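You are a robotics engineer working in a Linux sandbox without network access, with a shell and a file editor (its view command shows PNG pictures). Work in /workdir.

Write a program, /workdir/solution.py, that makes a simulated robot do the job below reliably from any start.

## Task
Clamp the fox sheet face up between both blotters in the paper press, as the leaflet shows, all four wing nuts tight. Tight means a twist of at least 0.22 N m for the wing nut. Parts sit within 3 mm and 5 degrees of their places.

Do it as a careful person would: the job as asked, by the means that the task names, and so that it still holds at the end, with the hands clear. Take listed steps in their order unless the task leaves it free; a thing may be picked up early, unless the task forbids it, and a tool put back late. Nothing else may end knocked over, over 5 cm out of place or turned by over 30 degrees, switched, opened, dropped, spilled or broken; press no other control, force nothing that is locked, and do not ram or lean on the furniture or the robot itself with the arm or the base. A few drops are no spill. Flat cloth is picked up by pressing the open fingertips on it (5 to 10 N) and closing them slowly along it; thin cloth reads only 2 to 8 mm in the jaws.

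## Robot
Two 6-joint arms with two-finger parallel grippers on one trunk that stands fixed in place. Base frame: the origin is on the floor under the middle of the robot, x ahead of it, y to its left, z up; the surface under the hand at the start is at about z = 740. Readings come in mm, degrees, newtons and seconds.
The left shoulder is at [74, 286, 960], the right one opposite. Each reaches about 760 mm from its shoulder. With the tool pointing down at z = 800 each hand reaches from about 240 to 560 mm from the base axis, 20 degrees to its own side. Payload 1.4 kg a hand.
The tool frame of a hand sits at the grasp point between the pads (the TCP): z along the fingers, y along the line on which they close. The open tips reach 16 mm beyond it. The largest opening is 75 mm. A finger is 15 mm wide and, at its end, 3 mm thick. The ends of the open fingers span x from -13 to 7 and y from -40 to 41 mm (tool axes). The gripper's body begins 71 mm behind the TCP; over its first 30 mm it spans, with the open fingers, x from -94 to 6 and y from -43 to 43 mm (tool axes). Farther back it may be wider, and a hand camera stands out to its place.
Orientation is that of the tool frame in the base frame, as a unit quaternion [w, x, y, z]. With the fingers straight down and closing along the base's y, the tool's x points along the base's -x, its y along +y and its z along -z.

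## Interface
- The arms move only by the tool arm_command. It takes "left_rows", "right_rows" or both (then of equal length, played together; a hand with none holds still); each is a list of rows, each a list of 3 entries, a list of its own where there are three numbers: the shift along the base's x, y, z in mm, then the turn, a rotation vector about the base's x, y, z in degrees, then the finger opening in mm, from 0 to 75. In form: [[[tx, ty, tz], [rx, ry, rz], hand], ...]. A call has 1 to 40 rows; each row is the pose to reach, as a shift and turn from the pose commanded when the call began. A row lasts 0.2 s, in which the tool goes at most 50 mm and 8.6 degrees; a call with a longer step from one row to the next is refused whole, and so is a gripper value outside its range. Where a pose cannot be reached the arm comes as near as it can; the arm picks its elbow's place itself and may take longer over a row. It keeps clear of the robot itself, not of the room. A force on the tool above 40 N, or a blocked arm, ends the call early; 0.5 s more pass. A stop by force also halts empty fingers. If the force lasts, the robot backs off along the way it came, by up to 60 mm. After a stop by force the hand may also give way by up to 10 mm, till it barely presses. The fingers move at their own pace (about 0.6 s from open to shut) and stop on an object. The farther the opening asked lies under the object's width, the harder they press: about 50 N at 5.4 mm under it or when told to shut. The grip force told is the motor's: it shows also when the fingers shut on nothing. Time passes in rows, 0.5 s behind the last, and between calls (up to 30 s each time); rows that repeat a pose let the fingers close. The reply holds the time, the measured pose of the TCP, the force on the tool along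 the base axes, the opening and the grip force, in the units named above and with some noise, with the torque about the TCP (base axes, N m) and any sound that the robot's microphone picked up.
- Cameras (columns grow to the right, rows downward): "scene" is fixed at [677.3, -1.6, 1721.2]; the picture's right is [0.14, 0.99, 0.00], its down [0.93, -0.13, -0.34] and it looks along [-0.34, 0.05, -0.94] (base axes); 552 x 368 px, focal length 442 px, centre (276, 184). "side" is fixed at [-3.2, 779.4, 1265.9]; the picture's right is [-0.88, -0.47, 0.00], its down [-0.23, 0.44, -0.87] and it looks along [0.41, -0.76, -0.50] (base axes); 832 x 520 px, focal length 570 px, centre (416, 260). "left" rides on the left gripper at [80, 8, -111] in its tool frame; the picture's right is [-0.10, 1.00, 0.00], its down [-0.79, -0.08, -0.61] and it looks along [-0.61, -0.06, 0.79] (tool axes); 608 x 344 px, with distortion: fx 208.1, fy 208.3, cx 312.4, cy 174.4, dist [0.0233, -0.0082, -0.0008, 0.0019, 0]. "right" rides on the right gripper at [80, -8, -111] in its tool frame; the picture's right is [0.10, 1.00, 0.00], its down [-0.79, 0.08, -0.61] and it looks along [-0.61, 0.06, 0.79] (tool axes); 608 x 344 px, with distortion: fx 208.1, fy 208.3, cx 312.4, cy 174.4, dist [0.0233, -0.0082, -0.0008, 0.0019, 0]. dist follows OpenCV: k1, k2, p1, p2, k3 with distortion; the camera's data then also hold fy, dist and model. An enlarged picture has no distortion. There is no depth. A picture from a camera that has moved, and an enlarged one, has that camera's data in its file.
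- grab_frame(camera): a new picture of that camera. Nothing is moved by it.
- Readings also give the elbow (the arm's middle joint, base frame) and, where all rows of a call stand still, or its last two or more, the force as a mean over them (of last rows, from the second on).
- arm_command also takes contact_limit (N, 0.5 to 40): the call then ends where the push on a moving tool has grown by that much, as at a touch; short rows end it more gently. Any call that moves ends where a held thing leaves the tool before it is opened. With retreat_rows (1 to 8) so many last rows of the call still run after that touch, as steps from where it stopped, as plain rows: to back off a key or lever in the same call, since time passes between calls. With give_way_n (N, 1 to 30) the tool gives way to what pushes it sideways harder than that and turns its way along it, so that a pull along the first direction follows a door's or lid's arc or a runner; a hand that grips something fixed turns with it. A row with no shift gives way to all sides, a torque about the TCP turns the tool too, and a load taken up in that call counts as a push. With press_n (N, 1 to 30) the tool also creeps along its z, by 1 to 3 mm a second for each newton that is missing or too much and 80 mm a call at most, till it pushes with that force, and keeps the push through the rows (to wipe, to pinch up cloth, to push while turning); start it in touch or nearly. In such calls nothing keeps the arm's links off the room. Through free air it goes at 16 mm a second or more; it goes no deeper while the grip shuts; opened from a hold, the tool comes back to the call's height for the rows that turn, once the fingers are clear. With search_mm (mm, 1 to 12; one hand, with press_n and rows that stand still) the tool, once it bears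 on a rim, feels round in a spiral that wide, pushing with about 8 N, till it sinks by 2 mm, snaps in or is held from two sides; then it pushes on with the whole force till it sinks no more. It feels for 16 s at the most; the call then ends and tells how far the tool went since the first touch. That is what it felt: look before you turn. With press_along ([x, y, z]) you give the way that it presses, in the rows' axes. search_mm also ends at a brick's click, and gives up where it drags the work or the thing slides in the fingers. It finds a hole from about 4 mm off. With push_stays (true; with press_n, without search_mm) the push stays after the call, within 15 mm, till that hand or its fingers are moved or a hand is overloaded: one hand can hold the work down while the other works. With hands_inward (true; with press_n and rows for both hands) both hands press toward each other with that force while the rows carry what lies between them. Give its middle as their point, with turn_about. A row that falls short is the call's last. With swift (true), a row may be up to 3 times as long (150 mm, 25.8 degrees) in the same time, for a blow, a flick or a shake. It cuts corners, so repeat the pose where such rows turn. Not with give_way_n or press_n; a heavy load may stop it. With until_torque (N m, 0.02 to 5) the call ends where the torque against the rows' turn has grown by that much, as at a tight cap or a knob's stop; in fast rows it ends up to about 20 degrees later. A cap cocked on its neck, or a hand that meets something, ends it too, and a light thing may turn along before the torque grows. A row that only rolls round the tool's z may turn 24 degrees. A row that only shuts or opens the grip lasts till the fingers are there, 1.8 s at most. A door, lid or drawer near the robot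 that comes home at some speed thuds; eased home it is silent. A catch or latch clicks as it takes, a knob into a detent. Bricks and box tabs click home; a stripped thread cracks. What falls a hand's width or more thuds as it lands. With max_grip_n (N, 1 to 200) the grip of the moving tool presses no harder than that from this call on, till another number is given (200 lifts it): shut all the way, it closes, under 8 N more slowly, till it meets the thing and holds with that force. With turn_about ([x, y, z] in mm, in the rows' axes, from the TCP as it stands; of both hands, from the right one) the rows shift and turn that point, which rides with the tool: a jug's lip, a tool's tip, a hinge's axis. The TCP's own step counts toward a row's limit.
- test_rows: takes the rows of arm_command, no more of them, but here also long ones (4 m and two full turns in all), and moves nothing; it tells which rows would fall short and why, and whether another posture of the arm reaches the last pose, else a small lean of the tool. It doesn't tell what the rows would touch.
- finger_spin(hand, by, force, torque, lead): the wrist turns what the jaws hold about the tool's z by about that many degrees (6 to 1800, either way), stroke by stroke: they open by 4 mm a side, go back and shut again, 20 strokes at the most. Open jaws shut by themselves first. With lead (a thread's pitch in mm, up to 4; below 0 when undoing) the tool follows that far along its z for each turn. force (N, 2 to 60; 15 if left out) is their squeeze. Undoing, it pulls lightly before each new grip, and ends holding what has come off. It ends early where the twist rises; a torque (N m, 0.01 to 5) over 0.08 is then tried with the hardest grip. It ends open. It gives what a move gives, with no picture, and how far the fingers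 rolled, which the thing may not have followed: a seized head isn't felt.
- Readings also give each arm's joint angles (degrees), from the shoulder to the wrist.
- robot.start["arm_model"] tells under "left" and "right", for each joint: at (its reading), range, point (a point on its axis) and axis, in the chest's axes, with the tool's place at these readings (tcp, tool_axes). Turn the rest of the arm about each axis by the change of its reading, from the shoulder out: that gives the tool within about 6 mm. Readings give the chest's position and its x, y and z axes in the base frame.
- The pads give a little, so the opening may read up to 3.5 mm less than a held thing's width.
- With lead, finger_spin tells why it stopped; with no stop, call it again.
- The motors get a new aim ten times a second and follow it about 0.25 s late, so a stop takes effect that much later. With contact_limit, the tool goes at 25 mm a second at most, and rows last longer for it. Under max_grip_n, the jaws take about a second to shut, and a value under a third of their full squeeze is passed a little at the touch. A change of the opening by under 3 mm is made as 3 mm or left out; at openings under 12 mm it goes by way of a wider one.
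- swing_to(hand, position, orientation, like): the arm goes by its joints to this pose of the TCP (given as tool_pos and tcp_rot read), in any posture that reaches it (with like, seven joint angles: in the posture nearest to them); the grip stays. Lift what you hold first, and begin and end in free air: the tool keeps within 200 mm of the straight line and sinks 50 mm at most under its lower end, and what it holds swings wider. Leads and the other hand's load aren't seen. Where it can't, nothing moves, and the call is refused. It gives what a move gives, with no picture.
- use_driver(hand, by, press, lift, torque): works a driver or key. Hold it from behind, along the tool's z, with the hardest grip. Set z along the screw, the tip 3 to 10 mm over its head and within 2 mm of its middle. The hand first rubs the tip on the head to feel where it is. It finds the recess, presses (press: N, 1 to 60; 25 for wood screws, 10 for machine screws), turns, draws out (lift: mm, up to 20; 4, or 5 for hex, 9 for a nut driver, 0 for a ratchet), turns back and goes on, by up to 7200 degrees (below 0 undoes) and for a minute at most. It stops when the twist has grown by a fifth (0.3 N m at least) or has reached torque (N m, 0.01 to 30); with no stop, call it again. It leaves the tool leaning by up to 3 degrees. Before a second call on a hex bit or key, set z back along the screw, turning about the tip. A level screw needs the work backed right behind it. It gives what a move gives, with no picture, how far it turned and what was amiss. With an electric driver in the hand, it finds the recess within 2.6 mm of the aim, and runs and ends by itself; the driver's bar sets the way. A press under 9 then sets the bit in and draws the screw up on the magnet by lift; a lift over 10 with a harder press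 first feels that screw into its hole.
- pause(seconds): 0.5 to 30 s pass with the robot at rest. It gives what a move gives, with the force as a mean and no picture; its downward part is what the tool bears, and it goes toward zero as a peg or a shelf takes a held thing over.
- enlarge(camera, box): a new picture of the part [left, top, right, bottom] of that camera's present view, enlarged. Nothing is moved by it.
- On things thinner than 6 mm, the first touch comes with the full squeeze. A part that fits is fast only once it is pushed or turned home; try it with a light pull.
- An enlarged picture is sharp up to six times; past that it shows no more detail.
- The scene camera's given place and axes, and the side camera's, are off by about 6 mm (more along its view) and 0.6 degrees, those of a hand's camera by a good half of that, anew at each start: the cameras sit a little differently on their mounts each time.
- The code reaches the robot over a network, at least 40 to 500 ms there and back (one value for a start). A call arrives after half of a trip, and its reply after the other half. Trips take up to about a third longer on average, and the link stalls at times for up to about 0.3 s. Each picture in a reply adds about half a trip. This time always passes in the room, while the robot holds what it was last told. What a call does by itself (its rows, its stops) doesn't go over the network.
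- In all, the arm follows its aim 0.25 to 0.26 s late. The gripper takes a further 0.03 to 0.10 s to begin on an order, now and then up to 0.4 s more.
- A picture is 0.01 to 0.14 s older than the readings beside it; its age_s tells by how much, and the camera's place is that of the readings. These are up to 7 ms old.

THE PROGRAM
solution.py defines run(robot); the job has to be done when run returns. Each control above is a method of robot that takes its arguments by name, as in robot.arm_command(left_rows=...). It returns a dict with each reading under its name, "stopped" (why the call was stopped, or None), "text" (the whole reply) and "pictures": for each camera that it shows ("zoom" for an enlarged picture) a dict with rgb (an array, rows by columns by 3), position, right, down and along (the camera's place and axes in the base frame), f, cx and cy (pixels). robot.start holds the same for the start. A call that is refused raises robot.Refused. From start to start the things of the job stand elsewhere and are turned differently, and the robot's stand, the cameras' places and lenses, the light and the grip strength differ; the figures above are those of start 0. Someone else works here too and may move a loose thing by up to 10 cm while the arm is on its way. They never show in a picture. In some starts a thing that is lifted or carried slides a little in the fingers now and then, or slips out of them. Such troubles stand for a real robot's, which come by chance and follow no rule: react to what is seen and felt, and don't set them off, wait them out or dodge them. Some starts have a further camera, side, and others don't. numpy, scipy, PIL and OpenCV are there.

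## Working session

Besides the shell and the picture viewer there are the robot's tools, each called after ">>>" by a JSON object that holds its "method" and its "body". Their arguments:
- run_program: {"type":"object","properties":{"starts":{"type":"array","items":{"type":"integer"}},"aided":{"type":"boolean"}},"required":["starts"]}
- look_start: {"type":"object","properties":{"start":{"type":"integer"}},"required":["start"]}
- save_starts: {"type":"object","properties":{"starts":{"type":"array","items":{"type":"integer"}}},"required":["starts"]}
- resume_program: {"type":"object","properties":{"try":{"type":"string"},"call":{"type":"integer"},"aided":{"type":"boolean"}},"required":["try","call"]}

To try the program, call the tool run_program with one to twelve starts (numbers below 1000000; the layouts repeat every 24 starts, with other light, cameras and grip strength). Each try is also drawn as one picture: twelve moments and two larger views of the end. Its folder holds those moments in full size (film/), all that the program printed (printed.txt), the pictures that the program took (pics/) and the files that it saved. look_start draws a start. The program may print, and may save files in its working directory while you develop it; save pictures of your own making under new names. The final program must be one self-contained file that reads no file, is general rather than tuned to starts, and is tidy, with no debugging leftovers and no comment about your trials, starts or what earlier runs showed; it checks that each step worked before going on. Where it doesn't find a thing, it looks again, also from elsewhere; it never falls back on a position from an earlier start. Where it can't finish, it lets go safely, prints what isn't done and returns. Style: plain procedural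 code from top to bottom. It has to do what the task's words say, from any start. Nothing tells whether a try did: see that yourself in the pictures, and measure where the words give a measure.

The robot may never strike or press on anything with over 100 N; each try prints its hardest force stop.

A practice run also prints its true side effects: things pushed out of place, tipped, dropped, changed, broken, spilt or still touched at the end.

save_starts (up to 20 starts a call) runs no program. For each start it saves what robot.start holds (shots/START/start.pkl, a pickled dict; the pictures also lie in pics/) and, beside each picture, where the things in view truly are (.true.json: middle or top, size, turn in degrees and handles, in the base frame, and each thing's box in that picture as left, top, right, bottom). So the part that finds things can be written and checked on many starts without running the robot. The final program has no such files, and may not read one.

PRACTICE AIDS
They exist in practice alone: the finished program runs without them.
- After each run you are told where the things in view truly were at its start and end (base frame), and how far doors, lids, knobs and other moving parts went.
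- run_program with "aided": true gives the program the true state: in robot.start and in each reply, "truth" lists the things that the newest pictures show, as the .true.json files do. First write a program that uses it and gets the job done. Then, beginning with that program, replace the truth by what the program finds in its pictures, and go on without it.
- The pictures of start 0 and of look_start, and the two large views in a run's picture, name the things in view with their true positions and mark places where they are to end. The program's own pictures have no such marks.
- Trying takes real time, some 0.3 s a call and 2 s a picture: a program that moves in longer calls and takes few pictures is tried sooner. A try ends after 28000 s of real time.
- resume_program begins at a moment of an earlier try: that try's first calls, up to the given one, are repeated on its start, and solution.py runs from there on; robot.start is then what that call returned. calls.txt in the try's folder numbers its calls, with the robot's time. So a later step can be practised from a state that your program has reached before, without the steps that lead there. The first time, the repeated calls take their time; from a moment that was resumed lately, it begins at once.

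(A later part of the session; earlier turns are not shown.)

```bash
cd /workdir && ls && wc -l src/*.py && cat exp5.py && cat lg.sh && cat src/dev.py
```

```text
ana1.py
ana2.py
ana3.py
ana4.py
build.py
cal1.pkl
cal1.py
cal2.py
col.py
exp1.py
exp2.py
exp3.py
exp4.py
exp5.py
exp6.py
fing.py
fing2.py
lg.sh
lib.py
map1.py
meas.py
meas2.py
meas3.py
mm.py
mont.py
off.py
old
pics
runs
shots
solution.py
src
start0
t1.py
t2.py
t3.py
t4.py
t_cand.py
tab.py
  123 src/a_geom.py
  341 src/b_arm.py
  145 src/c_vis.py
  203 src/d_shapes.py
   78 src/dev.py
  230 src/e_survey.py
   73 src/f_cal.py
  118 src/g_grip.py
  221 src/h_sheets.py
 1532 total
def run(robot):
    begin(robot);L,R=job.arms
    stack_sheets()
    rel("blotter", "fox sheet");snapshot('sheets')
#!/bin/bash
# lg.sh RUN [from-pattern] [exclude-pattern]
for d in /workdir/runs/$1*; do echo "== $d"; sed -n "/${2:-.}/,\$p" $d/log.txt | grep -v "${3:-snapshot}" | cut -c1-${4:-200}; grep -A30 Traceback $d/printed.txt | tail -4; done
# development aids
import pickle, time, os
np.set_printoptions(precision=2, suppress=True, linewidth=200)
_n = [0]
def log(*a):
    with open('log.txt', 'a') as f:
        print('[%.0f #%d]' % (getattr(job, 'now', 0), getattr(job, 'calls', 0)), *[('%.2f' % x if isinstance(x, (float, np.floating)) else x) for x in a], file=f)
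def overlay(view):
    im = np.ascontiguousarray(view.image[:, :, ::-1].astype('u1'))
    v, uv, w, g = getattr(job, 'last_fit', (None,) * 4)
    if v is view:
        for p, gg, ww in zip(uv, g, w):
            if abs(p).max() < 5000: cv2.circle(im, (int(p[0]), int(p[1])), 1, (0, 255, 0) if gg > .3 else (0, 0, 255) if ww > .3 else (255, 0, 0), -1)
    return im
def show(name, view, *a, **extra):
    _n[0] += 1
    os.makedirs('dbg', exist_ok=True)
    f = 'dbg/%03d_%s' % (_n[0], name)
    cv2.imwrite(f + '.jpg', overlay(view), [1, 88])
    pickle.dump(dict(rgb=view.image.astype('u1'), T=view.T, f=view.f, centre=view.centre, screens=view.screens, tools=[tool_pose(x) for x in job.arms], gaps=[x.gap for x in job.arms], **extra), open(f + '.pkl', 'wb'))
    log(f[4:], *a)
def load_view(f):
    d = pickle.load(open(f, 'rb'))
    return SimpleNamespace(image=d['rgb'].astype('f4'), **d)
class Spy:
    def __init__(s, r): s.r = r; s.start = r.start; s.Refused = r.Refused; job.calls = 0; job.truth = r.start.get('truth')
    def __getattr__(s, k):
        def call(**kw):
            job.calls += 1
            r = getattr(s.r, k)(**kw)
            job.now = r.get('time_s', getattr(job, 'now', 0))
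            if r.get('truth'): job.truth = r['truth']
            odd = [l for l in r['text'].split('\n') if not l.startswith(('time_s', 'left_', 'right_', 'chest', 'left joints', 'right joints', 'taken')) and 'times; it has' not in l]
            if odd: log('   >>', k, ' | '.join(odd)[:400])
            return r
        return call
KINDS = dict(NUT=NUT, WASHER=WASHER, PLATE=PLATE, BLOTTER=BLOTTER, FOX=FOX)
class _P(pickle.Pickler):
    def persistent_id(s, o):
        for k, v in KINDS.items():
            if o is v: return k
class _U(pickle.Unpickler):
    def persistent_load(s, k): return KINDS[k]
def snapshot(name):
    d = {k: v for k, v in vars(job).items() if k not in ('robot', 'last_fit')}
    with open('state_%s.pkl' % name, 'wb') as f: _P(f).dump((d, job.robot.start))
    log('snapshot', name)
def load_state(f):
    d, start = _U(open(f, 'rb')).load()
    vars(job).update(d); return start
def restore(robot, f):
    start = load_state(f); calls = job.calls
    now = robot.start
    job.robot = Spy(robot); job.robot.start = start; job.calls = calls
    if 'left_tool_pos' in now: note(now)
def truth(name):
    return [t for t in job.truth if t['name'] == name]
def shot(name, cam, P, pad):
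    if cam == 'side': v = enlarged('side', camera_pose(job.robot.start['pictures']['side']), P, pad)
    elif cam == 'scene': v = scene_view(P, pad)
    else: v = hand_view(cam, P, pad)
    show(name, v); return v
def record(arm, part, options):
    with open('moves.pkl', 'ab') as f: pickle.dump((arm.name, np.array([inverse(arm, T)[0] for T in part]), arm.q, arm.held and arm.held.kind.half[0], arm.force, arm.torque, arm.gap, list(options)), f)
def begin(robot):
    job.robot=Spy(robot)
    job.arms=[make_arm('left'),make_arm('right')];note(robot.start)
    job.scene_pose=camera_pose(robot.start['pictures']['scene'])
    job.nuts=job.washers=[]
    for a in job.arms: park(a)
    survey()
    for a in job.arms:
        calibrate(a)
    snapshot('cal')
def rel(*names):
    job.robot.grab_frame(camera='scene')
    b=truth('press base')[0]
    log('TRUE',[(t['name'][:3],np.subtract(t['centre'],b['centre']).tolist(),wrap(t['yaw']-b['yaw'],180)) for name in names for t in truth(name) if t['tilt'] not in (88,92)])
```

```bash
cd /workdir && cat src/a_geom.py src/b_arm.py
```

```text
"""Loads the paper press: blotter, fox sheet, blotter, plate, washers, wing nuts.

Lengths are in mm and angles in degrees. A pose is a 4 x 4 matrix. The fixed camera finds
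the parts; each arm is calibrated against the outline on the press base, and its hand
camera guides every grasp and every insertion.
"""
import itertools
from types import SimpleNamespace

import cv2
import numpy as np
from scipy.optimize import least_squares
from scipy.spatial.transform import Rotation

X, Y, Z = np.eye(3)
FLIP = np.diag([-1.0, 1.0, -1.0])

# Heights; the board's top is taken as the datum and the arms are calibrated to it.
TABLE_Z, BOARD_Z, BASE_Z = 740.0, 748.0, 770.5

# Half sizes and other dimensions of the parts.
BOARD = (160.0, 395.0)
PRESS = (118.0, 95.0)
OUTLINE = (85.7, 64.9)
STUDS = np.array([[98.0, 75, 0], [-98, 75, 0], [-98, -75, 0], [98, -75, 0]])
STUD_HEIGHT = 34.5
PLATE_THICK = 12.0
HANDLE, HANDLE_TOP = (50.0, 10.0), 38.0

job = SimpleNamespace()


class Trouble(Exception):
    """A step did not work."""


# ---------------------------------------------------------------- geometry

def rot(axis, degrees):
    return cv2.Rodrigues(np.radians(degrees) * np.asarray(axis, float))[0]


def turn_of(R):
    return Rotation.from_matrix(R).as_rotvec(degrees=True)


def unit(v):
    v = np.asarray(v, float)
    return v / (np.linalg.norm(v, axis=-1, keepdims=True) + 1e-12)


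def pose(R, p):
    T = np.eye(4)
    T[:3, :3], T[:3, 3] = R, p
    return T


def flat(x, y, z, yaw=0.0):
    return pose(rot(Z, yaw), [x, y, z])


def inv(T):
    return pose(T[:3, :3].T, -T[:3, :3].T @ T[:3, 3])


def apply(T, P):
    return np.asarray(P, float) @ T[:3, :3].T + T[:3, 3]


def shifted(T, d):
    return pose(T[:3, :3], T[:3, 3] + d)


def twisted(T, d):
    """T shifted by d[:3] and turned about its own origin by the rotation vector d[3:]."""
    return pose(rot(d[3:], 1) @ T[:3, :3], T[:3, 3] + d[:3])


def turned(T, point, axis, degrees):
    R = rot(axis, degrees)
    return pose(R @ T[:3, :3], point + R @ (T[:3, 3] - point))


def between(A, B):
    """The twist that takes pose A to pose B."""
    return np.r_[B[:3, 3] - A[:3, 3], turn_of(B[:3, :3] @ A[:3, :3].T)]


def heading(v):
    return np.degrees(np.arctan2(v[1], v[0]))


def wrap(degrees, period=360):
    return (degrees + period / 2) % period - period / 2


def tilt_of(T):
    return np.degrees(np.arccos(np.clip(T[2, 2], -1, 1)))


def levelled(T, z):
    return flat(T[0, 3], T[1, 3], z, heading(T[:3, 0]))


def pointing_down(yaw=0.0, lean=0.0):
    """Fingers down, the camera behind them as seen along yaw, the tips leaning ahead."""
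    return rot(Z, yaw) @ rot(Y, -lean) @ FLIP


def ramp(x, low, high):
    return np.clip((x - low) / (high - low), 0, 1)


def box_distance(T, half, P):
    d = np.abs(apply(inv(T), P)) - half
    return np.linalg.norm(np.maximum(d, 0), axis=-1) + np.minimum(d.max(-1), 0)


def box_points(half, step):
    axes = [np.linspace(-h, h, int(2 * h / step) + 2) if h > 1.5 else [0.0] for h in half]
    return np.array(list(itertools.product(*axes)))


# ---------------------------------------------------------------- arm model

JOINT_RANGE = np.array([[-148, 148], [-88, 118], [-88, 85], [-178, -2], [-88, 88], [-118, 118.0]])
UPPER_ARM, FOREARM, WRIST, HAND = 264.0, np.array([245.0, 0, 60]), 74.0, np.array([44.0, 0, 166.3])
FRICTION_BAND = np.array([0.19, 0.7, 0.45, 0.35, 0.34, 0.34])
GEAR_PLAY = 0.15
# Spread of the arm's errors: joint zeros, sag, place of the arm, mount of its camera.
ERROR_SPREAD = np.array([1, 1, 2, 3, 3, 2, 0.01, 0.1, 0.3, 0.5, 0.4, 0.01,
                         15, 15, 15, 4, 4, 4, 0.4, 0.4, 0.4])


def chain(arm, q):
    """Points on the joint axes, the axes and the tool pose for joint angles q."""
    R1 = rot(Z, q[0])
    R2, R3, R4 = (R1 @ rot(Y, pitch) for pitch in np.cumsum(q[1:4]))
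    R5 = R4 @ rot(X, q[4])
    R6 = R5 @ rot(Z, q[5]) @ FLIP
    steps = [arm.root, R1 @ [20, 0, 0], R2[:, 2] * UPPER_ARM, R3 @ FOREARM, -R4[:, 2] * WRIST, 0 * Z]
    points = np.cumsum(steps, axis=0)
    axes = np.array([Z, R1[:, 1], R1[:, 1], R1[:, 1], R4[:, 0], R5[:, 2]])
    return points, axes, pose(R6, points[5] + R6 @ HAND)


def forward(arm, q):
    return chain(arm, q)[2]


def inverse(arm, T):
    """Joint angles for a tool pose, and how many mm the arm is short of full stretch."""
    wrist = T[:3, 3] - T[:3, :3] @ HAND - arm.root
    pan = heading(wrist)
    M = rot(Z, -pan) @ T[:3, :3] @ FLIP
    pitch, side, roll = np.degrees([np.arctan2(M[0, 2], M[2, 2]), np.arcsin(np.clip(-M[1, 2], -1, 1)),
                                    np.arctan2(M[1, 0], M[1, 1])])
    v = rot(Z, -pan) @ wrist - [20, 0, 0] + rot(Y, pitch)[:, 2] * WRIST
    span, fore = np.hypot(v[0], v[2]), np.linalg.norm(FOREARM)
    bend = np.arccos(np.clip((span ** 2 - UPPER_ARM ** 2 - fore ** 2) / (2 * UPPER_ARM * fore), -1, 1))
    lift = np.degrees(np.arctan2(v[0], v[2]) - np.arctan2(fore * np.sin(bend), UPPER_ARM + fore * np.cos(bend)))
    elbow = np.degrees(bend - np.arctan2(FOREARM[0], FOREARM[2]))
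    return np.array([pan, lift, elbow, pitch - lift - elbow, side, roll]), UPPER_ARM + fore - span


def gravity_torques(arm, q):
    points, axes, T = chain(arm, q)
    masses = [(1, 1.4, points[1:3].mean(0)), (2, 1.0, points[2:4].mean(0)), (4, 0.9, points[4]),
              (5, 0.7, points[4] + 85 * T[:3, 2])]
    torques = np.zeros(6)
    for joint, kg, centre in masses:
        torques[:joint + 1] += (np.cross(centre - points, -0.00981 * kg * Z) * axes).sum(1)[:joint + 1]
    return torques - [0, 7, 4, 0, 0, 0]


def joint_errors(arm, q):
    return arm.errors[:6] + arm.errors[6:12] * gravity_torques(arm, q)


def true_pose(arm, q, play=0.0):
    return shifted(forward(arm, q + joint_errors(arm, q) + play * np.eye(6)[0]), arm.errors[12:15])


def joints_for(arm, T):
    """Joint readings that truly put the tool at T, and the room left to the arm's limits."""
    q, spare = inverse(arm, shifted(T, -arm.errors[12:15]))
    q = q - joint_errors(arm, q - arm.errors[:6])
    room = np.minimum(q - JOINT_RANGE[:, 0], JOINT_RANGE[:, 1] - q).min() - 1.5
    return q, min(room, spare - 3, (q[2] + 64) / 2)


def tool_pose(arm):
    return true_pose(arm, arm.q, arm.play)


def camera_mount(arm):
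    return twisted(arm.mount, arm.errors[15:])


def read_pose(reading, name):
    w, x, y, z = reading[name + "_tcp_rot"]
    return pose(Rotation.from_quat([x, y, z, w]).as_matrix(), reading[name + "_tool_pos"])


def make_arm(name):
    start = job.robot.start
    first_axis = start["arm_model"][name]["point"][0]
    T = read_pose(start, name)
    arm = SimpleNamespace(name=name, side=1 if name == "left" else -1, command=T, errors=np.zeros(21),
                          root=np.add(start["chest position"], [first_axis[0], first_axis[1], 0]),
                          mount=inv(T) @ camera_pose(start["pictures"][name]), play=0.0,
                          opening=75.0, held=None, hold=None, load=None, sag=np.zeros(6), sag_limit=0.4,
                          adrift=False)
    arm.q = inverse(arm, T)[0]
    return arm


def note(reply):
    """Takes over the readings of a reply."""
    for arm in job.arms:
        if arm.name + "_tool_pos" in reply:
            q = inverse(arm, read_pose(reply, arm.name))[0]
            arm.play = np.clip(arm.play - (q[0] - arm.q[0]), -GEAR_PLAY, GEAR_PLAY)
            arm.q = q
            arm.gap = reply[arm.name + "_finger_gap"]
            arm.force = np.array(reply.get(arm.name + "_mean force", reply[arm.name + "_wrist_force"]))
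            arm.torque = np.array(reply[arm.name + "_wrist_torque"])
    return reply


# ---------------------------------------------------------------- clearance

def hand_balls(opening):
    """Balls (x, y, z, radius) that fill the hand, in tool axes."""
    finger = [(4, 1.5, 14, 2), (-3, 1.5, 14, 2), (3, 2.5, 5, 3), (-11, 2.5, 4, 3), (2, 3.5, -6, 4),
              (-19, 3.5, -6, 4), (0, 6, -20, 6), (-16, 6, -20, 6), (-32, 5, -20, 6), (-4, 10, -38, 10),
              (-26, 10, -38, 10), (-48, 9, -40, 9), (-6, 16, -57, 12), (-34, 16, -57, 12),
              (-62, 16, -57, 12), (-86, 16, -57, 11)]
    balls = [(x, s * (y + opening / 2), z, r) for x, y, z, r in finger for s in (1, -1)]
    balls += [(x, y, -78, 12) for x in (-5, -32, -60, -86) for y in (-32, 0, 32)]
    balls += [(-44, 0, z, 31) for z in (-105, -135)] + [(-44, 0, -170, 40), (-84, 0, -100, 16)]
    balls += [(x, 0, -124, 10) for x in (10, 35, 60)] + [(87, 0, -121, 20)]
    return np.array(balls, float)


def tool_balls(T, opening, load=None):
    balls = hand_balls(opening)
    if load is not None:
        balls = np.vstack([balls, load])
    return np.c_[apply(T, balls[:, :3]), balls[:, 3]]


def arm_balls(arm, q, opening, load=None):
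    points, axes, T = chain(arm, q + arm.errors[:6])
    links = [points[2] + f * (points[3] - points[2]) for f in (0, 0.25, 0.5, 0.75, 1)]
    links += [points[4] + 45 * axes[4], points[1:3].mean(0)]
    balls = np.vstack([np.c_[links, np.full(len(links), 42.0)], tool_balls(T, opening, load)])
    return balls + np.r_[arm.errors[12:15], 0]


def clearances(balls, skip=()):
    """For each thing of the room, the least distance to it from the balls."""
    return np.array([(box_distance(T, half, balls[..., :3]) - balls[..., 3]).min(-1)
                     for name, (T, half) in obstacles().items() if not name.startswith(tuple(skip))])


def clearance(balls, skip=()):
    return clearances(balls, skip).min()


def arms_apart(arm, balls):
    other = job.arms[arm is job.arms[0]]
    theirs = arm_balls(other, other.q, other.opening, other.load)[::2]
    ours = balls.reshape(-1, 4)[::3]
    return (np.linalg.norm(ours[:, None, :3] - theirs[:, :3], axis=2) - ours[:, 3:] - theirs[:, 3]).min()


def posture_ok(arm, T, opening, margin, skip=(), load=None):
    q, room = joints_for(arm, T)
    return room > 0 and clearance(arm_balls(arm, q, opening, load), skip) > margin


def leg_clear(arm, qa, qb, margin):
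    """Whether the joints can go straight from qa to qb; less room is asked to things close to the ends."""
    for degrees in (12, 1.5):
        steps = int(np.abs((qb - qa) * [1.5, 1.5, 1.2, 1, 1, 0.6]).max() / degrees) + 2
        balls = np.array([arm_balls(arm, q, arm.opening, arm.load) for q in np.linspace(qa, qb, steps)])
        room = clearances(balls)
        if (room.min(1) < np.minimum(margin, room[:, [0, -1]].min(1) - 1)).any() or arms_apart(arm, balls) < 25:
            return False
    return True


def plan(arm, goal, margin=22):
    """Joint waypoints from the present posture to the goal that keep clear of the room."""
    def raised(q, height, back):
        T = true_pose(arm, q)
        inward = unit((arm.root - T[:3, 3]) * [1, 1, 0])
        high = joints_for(arm, shifted(T, height * Z + back * inward))[0]
        return np.clip(high, JOINT_RANGE[:, 0] + [4, 4, 26, 4, 4, 4], JOINT_RANGE[:, 1] - 4)

    lifts = [(0, 0), (35, 0), (80, 10), (140, 30), (210, 60)]
    pairs = sorted(itertools.product(lifts, lifts), key=lambda p: p[0][0] + p[1][0])
    routes = [[raised(arm.q, *a)] * (a[0] > 0) + [raised(goal, *b)] * (b[0] > 0) for a, b in pairs]
    for a, b in pairs:
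        first, last = raised(arm.q, *a), raised(goal, *b)
        for folded in ([5, -5, -85], [-10, 0, -75]):
            middle = (first + last) / 2
            middle[1:4] = folded
            routes.append([first, middle, last])
    known = {}
    ends = clearances(np.array([arm_balls(arm, q, arm.opening, arm.load) for q in (arm.q, goal)]))
    for route in routes:
        points = [arm.q] + route + [goal]
        room = clearances(np.array([arm_balls(arm, q, arm.opening, arm.load) for q in points]))
        if (room.min(1) < np.minimum(margin, ends.min(1) - 1)).any():
            continue
        for qa, qb in zip(points, points[1:]):
            key = (qa.tobytes(), qb.tobytes())
            if key not in known:
                known[key] = leg_clear(arm, qa, qb, margin)
            if not known[key]:
                break
        else:
            return points[1:]
    if margin > 8:
        return plan(arm, goal, margin / 2)
    raise Trouble("no clear way for the %s arm" % arm.name)


# ---------------------------------------------------------------- motion

def send(arm, commands, opening=None, **options):
    """Plays commanded tool poses as rows and returns the last reply."""
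    if opening is not None:
        arm.opening = float(np.clip(opening, 0, 75))
    for first in range(0, len(commands), 40):
        part = commands[first:first + 40]
        steps = [between(arm.command, T) for T in part]
        rows = [[d[:3].tolist(), d[3:].tolist(), arm.opening] for d in steps]
        reply = note(job.robot.arm_command(**{arm.name + "_rows": rows}, **options))
        record(arm, [arm.command] + part, options)  # DEV
        arm.command = part[-1]
        if reply["stopped"]:
            arm.command, arm.adrift = forward(arm, arm.q), True
            break
    return reply


def joint_rows(arm, waypoints, speed, start=None):
    """Commanded poses along joint waypoints at up to speed mm a row, eased at both ends."""
    points = [inverse(arm, arm.command)[0] if start is None else start] + list(waypoints)
    fine = [points[0]]
    for qa, qb in zip(points, points[1:]):
        count = int(np.abs(qb - qa).max() / 2) + 1
        fine += [qa + (qb - qa) * (i + 1) / count for i in range(count)]
    poses = [forward(arm, q) for q in fine]
    steps = np.array([between(A, B) for A, B in zip(poses, poses[1:])])
    cost = np.maximum(np.linalg.norm(steps[:, :3], axis=1) / speed,
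                      np.linalg.norm(steps[:, 3:], axis=1) / min(8.0, speed / 3))
    along = np.r_[0, np.cumsum(cost + 1e-9)]
    count = int(along[-1]) + 1
    pace = np.r_[0.5, np.ones(count - 1), 0.5] if count > 2 else np.ones(count)
    marks = np.cumsum(pace) / pace.sum() * along[-1]
    return [forward(arm, np.array([np.interp(m, along, joint) for joint in np.transpose(fine)])) for m in marks]


def against_friction(arm, goal, start):
    """The joint command that ends at the goal readings although the joints drag."""
    push = np.clip((goal - start) / 0.12, -1, 1)
    return np.clip(goal + arm.sag + FRICTION_BAND * push, JOINT_RANGE[:, 0] + 0.3, JOINT_RANGE[:, 1] - 0.3)


def goal_joints(arm, T):
    q, room = joints_for(arm, T)
    if room < -1.4:
        raise Trouble("out of the %s arm's reach" % arm.name)
    q[0] -= np.clip(arm.play - 3 * (q[0] - arm.play - arm.q[0]), -GEAR_PLAY, GEAR_PLAY)
    return q


def checked(reply):
    if reply["stopped"]:
        raise Trouble("the arm was stopped: " + reply["stopped"])
    return reply


def regain(arm):
    """After a stopped call the commanded pose is not known exactly; this sets it anew, in free air."""
    if arm.adrift:
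        T = forward(arm, arm.q)
        x, y, z, w = Rotation.from_matrix(T[:3, :3]).as_quat()
        note(job.robot.swing_to(hand=arm.name, position=T[:3, 3].tolist(), orientation=[w, x, y, z]))
        arm.command, arm.adrift = T, False


def travel_joints(arm, goal, speed=46):
    """Goes to a posture in free air by a clear way, slowing down at its corners."""
    regain(arm)
    route, rows = plan(arm, goal), []
    route[-1] = against_friction(arm, goal, ([arm.q] + route)[-2])
    for start, end in zip([None] + route, route):
        rows += joint_rows(arm, [end], speed, start)
    return checked(send(arm, rows))


def travel(arm, T, opening=None, speed=46):
    """Takes the tool to a pose in free air, with the other arm folded away."""
    if opening is not None and abs(opening - arm.opening) > 2:
        arm.opening = opening
    park(job.arms[arm is job.arms[0]])
    return travel_joints(arm, goal_joints(arm, T), speed)


def glide_route(arm, poses):
    """Joint commands that take the tool along straight lines through the poses."""
    route, here, q = [], tool_pose(arm), arm.q
    for T in poses:
        d = between(here, T)
        count = int(max(np.linalg.norm(d[:3]) / 8, np.linalg.norm(d[3:]) / 4)) + 1
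        for i in range(count):
            goal = goal_joints(arm, twisted(here, d * (i + 1) / count))
            route.append(against_friction(arm, goal, q))
            q = goal
        here = T
    return route


def glide(arm, *poses, opening=None, speed=20, **options):
    return send(arm, joint_rows(arm, glide_route(arm, poses), speed), opening, **options)


def settle(arm, T, within=0.8, tries=6):
    """Corrects the command until the readings put the tool at T; the wrist takes up the last bit."""
    for _ in range(tries):
        off = between(tool_pose(arm), T)
        aside, close = np.hypot(*off[:2]), abs(off[2]) < 1 + within and np.linalg.norm(off[3:]) < 1.4
        if close and aside < within:
            return
        goal = goal_joints(arm, T)
        if close and aside < 3:
            points, axes, here = chain(arm, arm.q + arm.errors[:6])
            levers = np.radians(np.cross(axes, here[:3, 3] - points))[3:5, :2]
            goal = arm.q + np.r_[0, 0, 0, np.linalg.solve(levers @ levers.T + 0.3 * np.eye(2), levers @ off[:2]), 0]
        moving = np.abs(goal - arm.q) > 0.05
        command = np.where(moving, against_friction(arm, goal, arm.q), inverse(arm, arm.command)[0])
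        checked(send(arm, joint_rows(arm, [command], 20)))
        arm.sag = np.clip(arm.sag + 0.3 * (goal - arm.q) * moving, -arm.sag_limit, arm.sag_limit)
    log("settle gave up", between(tool_pose(arm), T))  # DEV


def fingers(arm, opening, force=200):
    """Opens or shuts the fingers and returns the gap."""
    send(arm, [arm.command], opening, max_grip_n=force)
    return arm.gap


def park(arm):
    """Folds the arm away to its own side, out of the fixed camera's view of the board."""
    goal = np.array([85 * arm.side, -5, 5, -20, 0, 0.0])
    if np.abs(goal - arm.q).max() > 5:
        travel_joints(arm, goal)
```

```bash
cd /workdir && cat src/c_vis.py src/d_shapes.py
```

```text
# ---------------------------------------------------------------- pictures

def camera_pose(picture):
    axes = np.c_[picture["right"], picture["down"], picture["along"]]
    return pose(Rotation.from_matrix(axes).as_matrix(), picture["position"])


def make_view(picture, T):
    return SimpleNamespace(image=picture["rgb"].astype("f4"), T=T, f=picture["f"],
                           centre=np.array([picture["cx"], picture["cy"]]), screens=[])


def project(view, P):
    Q = (np.asarray(P, float) - view.T[:3, 3]) @ view.T[:3, :3]
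    return Q[..., :2] / np.maximum(Q[..., 2:], 1) * view.f + view.centre


def back_project(view, pixels, z):
    """Where the rays through the pixels meet the level z."""
    xy = (np.asarray(pixels, float) - view.centre) / view.f
    rays = np.concatenate([xy, np.ones_like(xy[..., :1])], -1) @ view.T[:3, :3].T
    return view.T[:3, 3] + rays * (z - view.T[2, 3]) / rays[..., 2:]


def sample(image, pixels):
    grid = (pixels.reshape(len(pixels), -1, 2) - 0.5).astype("f4")
    values = cv2.remap(image, grid, None, cv2.INTER_LINEAR, borderMode=cv2.BORDER_REPLICATE)
    return values.reshape(pixels.shape[:-1] + image.shape[2:])


def enlarged(camera, T, points, pad):
    """An enlarged picture, from a camera at pose T, that holds the points and pad mm round them."""
    whole = make_view(job.robot.start["pictures"][camera], T)
    size = np.array(whole.image.shape[1::-1], float)
    points = np.reshape(points, (-1, 3))
    pixels = project(whole, points)
    border = pad * whole.f / max(60, apply(inv(T), points)[:, 2].mean())
    low, high = np.clip(pixels.min(0) - border, 0, size), np.clip(pixels.max(0) + border, 0, size)
    half = size / 2 * np.clip(((high - low) / size).max(), 1 / 6, 0.97)
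    middle = np.clip((low + high) / 2, half, size - half)
    box = [int(round(v)) for v in np.r_[middle - half, middle + half]]
    return make_view(job.robot.enlarge(camera=camera, box=box)["pictures"]["zoom"], T)


def finger_bodies(arm):
    rim = np.array([[7, 0, 17], [-6, 0, 17], [7, 4, 17], [-6, 4, 17], [7, 17, -30], [7, 0, -30],
                    [-48, 0, -30], [-48, 8, -30]]) + arm.gap / 2 * Y
    return [apply(tool_pose(arm), rim * [1, side, 1]) for side in (1, -1)]


def scene_view(points, pad):
    view = enlarged("scene", job.scene_pose, points, pad)
    for arm in job.arms:
        T = tool_pose(arm)
        view.screens += finger_bodies(arm) + [apply(T, block((52, 45), -200, -30) - 45 * X),
                                              apply(T, block((55, 20), -142, -100) + 55 * X)]
    return view


def hand_view(arm, points, pad):
    view = enlarged(arm.name, tool_pose(arm) @ camera_mount(arm), points, pad)
    view.screens = finger_bodies(arm)
    return view


def in_sight(view, P, border=3):
    pixels = project(view, P)
    return ((pixels > border) & (pixels < np.array(view.image.shape[1::-1]) - border)).all(-1)


# ---------------------------------------------------------------- colours

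def tints(colour):
    """Logarithms of red over green, blue over green, and green."""
    logs = np.log(colour + 4)
    return logs[..., 0] - logs[..., 1], logs[..., 2] - logs[..., 1], logs[..., 1]


def woody(colour):
    red, blue, _ = tints(colour)
    return ramp(red - blue, 0.10, 0.22) * ramp(red, 0.0, 0.06)


def brassy(colour):
    red, blue, _ = tints(colour)
    return ramp(-blue, 0.12, 0.35) * ramp(-blue - 1.5 * red, -0.05, 0.12)


def bluish(colour):
    red, blue, _ = tints(colour)
    return ramp(blue - red, 0.2, 0.32) * ramp(blue, 0.04, 0.1)


def greenness(colour):
    red, blue, _ = tints(colour)
    return -red - blue / 2


def darkness(colour):
    return (5.5 - tints(colour)[2]) * (1 - woody(colour) / 4)


def contrast(a, b):
    return np.abs(a - b).sum(-1) / (a + b + 20).sum(-1)


# An edge rule rates the colours just inside, on and just outside a supposed edge.

def dark_line(inside, on, outside):
    sides = np.minimum(inside[..., 1], outside[..., 1])
    return np.clip((sides - on[..., 1]) / (sides + 10), 0, 1) * np.maximum(woody(inside), woody(outside))


def any_edge(inside, on, outside):
    return contrast(inside, outside)


def dark_inside(inside, on, outside):
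    return np.maximum((outside - inside).sum(-1), 0) / (inside + outside + 20).sum(-1)


def green_inside(inside, on, outside):
    return contrast(inside, outside) * ramp(greenness(inside) - greenness(outside), 0, 0.08) * (1 - woody(outside))


def blue_inside(inside, on, outside):
    return contrast(inside, outside) * bluish(inside)


def blue_outside(inside, on, outside):
    return contrast(inside, outside) * bluish(outside) * (1 - bluish(inside))


def wood_inside(inside, on, outside):
    return contrast(inside, outside) * woody(inside)


def wood_outside(inside, on, outside):
    return contrast(inside, outside) * woody(outside)


def brass_inside(inside, on, outside):
    return contrast(inside, outside) * np.maximum(brassy(inside) - 0.7 * brassy(outside), 0)


# ---------------------------------------------------------------- shapes

def corners(half, z=0.0):
    a, b = half[:2]
    return np.array([[a, b, z], [-a, b, z], [-a, -b, z], [a, -b, z]], float)


def along_sides(points, count, closed=True):
    """Points on the sides of a polygon and the directions of these sides."""
    starts, ends = (points, np.roll(points, -1, 0)) if closed else (points[:-1], points[1:])
    share = ((np.arange(count) + 0.5) / count)[:, None]
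    P = starts[:, None] + (ends - starts)[:, None] * share
    return P.reshape(-1, 3), np.repeat(unit(ends - starts), count, 0)


def circle(centre, radius, count):
    angles = np.arange(count) * 2 * np.pi / count
    outward = np.c_[np.cos(angles), np.sin(angles), 0 * angles]
    return centre + radius * outward, np.cross(Z, outward)


def cylinder(radius, low, high):
    return np.vstack([circle(z * Z, radius, 32)[0] for z in (low, high)])


def block(half, low, high):
    return np.vstack([corners(half, low), corners(half, high)])


def picture_plane(eye, P, middle):
    """P as seen from the eye, in mm across the line of sight to the middle; anticlockwise stays so."""
    back = unit(eye - middle)
    across = unit(np.cross([0.6, 0.8, 0] if abs(back[2]) > 0.7 else Z, back))
    Q = (P - eye) @ np.c_[across, np.cross(back, across), back]
    return Q[:, :2] * np.linalg.norm(eye - middle) / np.maximum(-Q[:, 2:], 1)


def rim_of(points):
    return cv2.convexHull(points.astype("f4"), returnPoints=False)[:, 0]


def uncovered(eye, P, parts, margin):
    """Which of the points lie outside the outlines of the convex parts."""
    free, spots = np.ones(len(P), bool), picture_plane(eye, P, P.mean(0))
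    for part in parts:
        rim = picture_plane(eye, part, P.mean(0))
        rim = rim[rim_of(rim)]
        side = unit(np.roll(rim, -1, 0) - rim)
        free &= ((spots[:, None] - rim) * np.c_[side[:, 1], -side[:, 0]]).sum(2).max(1) > margin
    return free


def silhouette(eye, parts, step):
    """Points and directions on the outline of a body made of convex parts."""
    points, directions = [], []
    for i, part in enumerate(parts):
        rim = part[rim_of(picture_plane(eye, part, part.mean(0)))]
        sides = np.roll(rim, -1, 0) - rim
        ends = np.cumsum(np.linalg.norm(sides, axis=1))
        marks = np.arange(step / 2, ends[-1], step)
        side = np.searchsorted(ends, marks)
        D = unit(sides[side])
        P = rim[side] + sides[side] - D * (ends[side] - marks)[:, None]
        free = uncovered(eye, P, parts[:i] + parts[i + 1:], step / 3)
        points.append(P[free])
        directions.append(D[free])
    return np.vstack(points), np.vstack(directions)


def make_kind(body, likeness, rule, step, marks=()):
    """A kind of part: convex pieces, the look of its outline, and edges marked on its top."""
    points = np.vstack(body)
    return SimpleNamespace(body=body, likeness=likeness, rule=rule, step=step, marks=marks,
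                           middle=(points.max(0) + points.min(0)) / 2, half=np.ptp(points, axis=0) / 2)


WING = np.array([[x, y, z] for y in (-1.9, 1.9) for x, z in
                 ((5.9, 2.3), (13.2, 4.4), (20, 12.6), (17.9, 20.6), (11.6, 20.4), (6.1, 10.1))])
NUT = make_kind([cylinder(8, 0, 10.4), WING, WING * [-1, 1, 1]], brassy, brass_inside, 1.2,
                [circle(10.4 * Z, 4.4, 20) + (dark_inside,)])
WASHER = make_kind([cylinder(11, -4, 4)], darkness, dark_inside, 1.5, [circle(4 * Z, 4.4, 20) + (any_edge,)])
PLATE = make_kind([block(PRESS, 0, PLATE_THICK), block(HANDLE, PLATE_THICK, HANDLE_TOP)], woody, any_edge, 8,
                  [circle(stud + PLATE_THICK * Z, 5, 12) + (dark_inside,) for stud in STUDS])
BASE = make_kind([block(PRESS, -17, 0)], woody, None, 8, [along_sides(corners(OUTLINE), 30) + (dark_line,)])
BLOTTER = make_kind([block((83, 62), -1, 1)], bluish, blue_inside, 5)
FOX = make_kind([block((74, 52.5), -0.3, 0.3)], None, any_edge, 5)


def edges_of(kind, eye):
    """The edges (points, directions, rule) that a part shows to an eye given in its own axes."""
    edges = [silhouette(eye, kind.body, kind.step) + (kind.rule,)] if kind.rule else []
    for P, D, rule in kind.marks:
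        if unit(eye - P[0])[2] > 0.3:
            free = uncovered(eye, P, kind.body[1:], kind.step / 3)
            edges.append((P[free], D[free], rule))
    return edges


# ---------------------------------------------------------------- fitting shapes to pictures

def outward(view, T, P, D):
    """The pixels of the points P, which run anticlockwise along D as seen, and their outward normals."""
    pixels = project(view, apply(T, P))
    tangent = unit(project(view, apply(T, P + 0.1 * D)) - pixels)
    return pixels, np.c_[-tangent[:, 1], tangent[:, 0]]


def find_edges(view, T, P, D, rule, span):
    """Seeks edges up to span pixels across the projected points: their places, normals and strengths."""
    pixels, normal = outward(view, T, P, D)
    steps = np.arange(-int(2 * span) - 5, int(2 * span) + 6) / 2
    spots = (pixels[:, None, None] + steps[:, None, None] * normal[:, None, None]
             + np.array([[-1.5], [0], [1.5]]) * (normal[:, ::-1] * [1, -1])[:, None, None])
    profile = sample(view.image, spots).mean(2)
    score, steps = rule(profile[:, :-8], profile[:, 4:-4], profile[:, 8:]), steps[4:-4]
    peaks = score[:, 1:-1] * (score[:, 1:-1] >= np.maximum(score[:, :-2], score[:, 2:]))
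    best, each = np.argmax(peaks * (1 - 0.6 * (steps[1:-1] / span) ** 2), 1), np.arange(len(P))
    a, b, c = (score[each, best + i] for i in range(3))
    offset = steps[best + 1] + 0.25 * np.clip((a - c) / (a - 2 * b + c - 1e-9), -1, 1)
    if rule is not dark_line:
        across = profile[each[:, None], best[:, None] + np.arange(11)]
        change = across[:, -1:] - across[:, :1]
        mix = ((across - across[:, :1]) * change).sum(2) / ((change ** 2).sum(2) + 1)
        offset = steps[best + 1] + (5.5 - np.clip(mix, 0, 1).sum(1)) / 2
    return pixels + offset[:, None] * normal, normal, ramp(peaks[each, best], 0.025, 0.1)


def fit(view, T, shape, spread, spans, prior=None):
    """Moves the pose T until the shape's edges lie on those in the view.

    The shape is a kind of part or a list of edges; spread tells how far the pose may leave
    the prior. Returns the pose and the share of the visible edge points that were found.
    """
    prior, stiffness = T if prior is None else prior, 1 / np.square(spread)
    for span in spans:
        seen, total = [], 0
        for P, D, rule in shape if isinstance(shape, list) else edges_of(shape, apply(inv(T), view.T[:3, 3])):
            total += len(P)
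            if len(P):
                shown = in_sight(view, apply(T, P)) & uncovered(view.T[:3, 3], apply(T, P), view.screens, 0.5)
                if shown.any():
                    seen.append((P[shown],) + find_edges(view, T, P[shown], D[shown], rule, span))
        if not seen:
            return T, 0.0
        P, spots, normal, strength = (np.concatenate(column) for column in zip(*seen))

        def misses(U):
            return ((project(view, apply(U, P)) - spots) * normal).sum(1)

        for step in range(6):
            miss = misses(T)
            J = np.array([misses(twisted(T, 0.01 * e)) - miss for e in np.eye(6)]).T / 0.01
            scale = max(0.8, 0.7 * span * 0.6 ** step)
            weight = strength / (1 + (miss / scale) ** 2) ** 2 / max(1, scale) ** 2
            T = twisted(T, -np.linalg.solve(J.T @ (J * weight[:, None]) + np.diag(stiffness),
                                            J.T @ (weight * miss) + between(prior, T) * stiffness))
    slack = max(1.5, 0.25 * pixels_per_mm(view, T))
    job.last_fit = view, spots, strength, strength * (np.abs(misses(T)) < slack)  # DEV
    return T, float(np.sum(strength * (np.abs(misses(T)) < slack)) / max(len(P), 0.4 * total))


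def pixels_per_mm(view, T):
    return view.f / max(50, apply(inv(view.T), T[:3, 3])[2])


def best_overlaps(view, kind, guesses, reach):
    """The guesses, each moved level by up to reach mm to where it covers the most likeness; best first."""
    scale = pixels_per_mm(view, guesses[0])
    step = max(1.0, reach * scale / 15)
    shifts = np.stack(np.meshgrid(*[np.arange(-15, 16) * step] * 2), -1).reshape(-1, 1, 2)
    likeness = cv2.GaussianBlur(kind.likeness(view.image).astype("f4"), (0, 0), 0.6 * step)
    depth, rated = max(1.3 * step, kind.step * scale * 0.7), []
    for T in guesses:
        pixels, normal = outward(view, T, *silhouette(apply(inv(T), view.T[:3, 3]), kind.body, 2 * kind.step))
        inner, outer = (sample(likeness, pixels + side * depth * normal + shifts) for side in (-1, 1))
        score = np.clip(inner - outer, -0.4, 0.4).mean(1)
        spot = project(view, T[:3, 3]) + shifts[score.argmax(), 0]
        rated.append((score.max(), pose(T[:3, :3], back_project(view, spot, T[2, 3]))))
    return [T for score, T in sorted(rated, key=lambda r: -r[0])]


def best_fit(view, kind, guesses, reach, spread):
    """The best of the fits that begin at the guesses and seek edges up to reach mm away."""
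    first = max(4, min(22, reach * pixels_per_mm(view, guesses[0])))
    spans = [first, 0.6 * first + 1, 0.3 * first + 1.5, 3, 2]
    best = (guesses[0], -1.0)
    for T in guesses:
        best = max(best, fit(view, T, kind, spread, spans), key=lambda result: result[1])
        if best[1] > 0.85:
            break
    fit(view, best[0], kind, spread, [2])  # DEV
    return best


def locate(view, kind, guesses, reach, spread, tries=3):
    """The pose of a part that lies within reach mm of one of the guesses, and how well it fits."""
    return best_fit(view, kind, best_overlaps(view, kind, guesses, reach)[:tries], 1 + reach / 6, spread)


def swivelled(T, angles):
    return [pose(rot(Z, a) @ T[:3, :3], T[:3, 3]) for a in angles]
```

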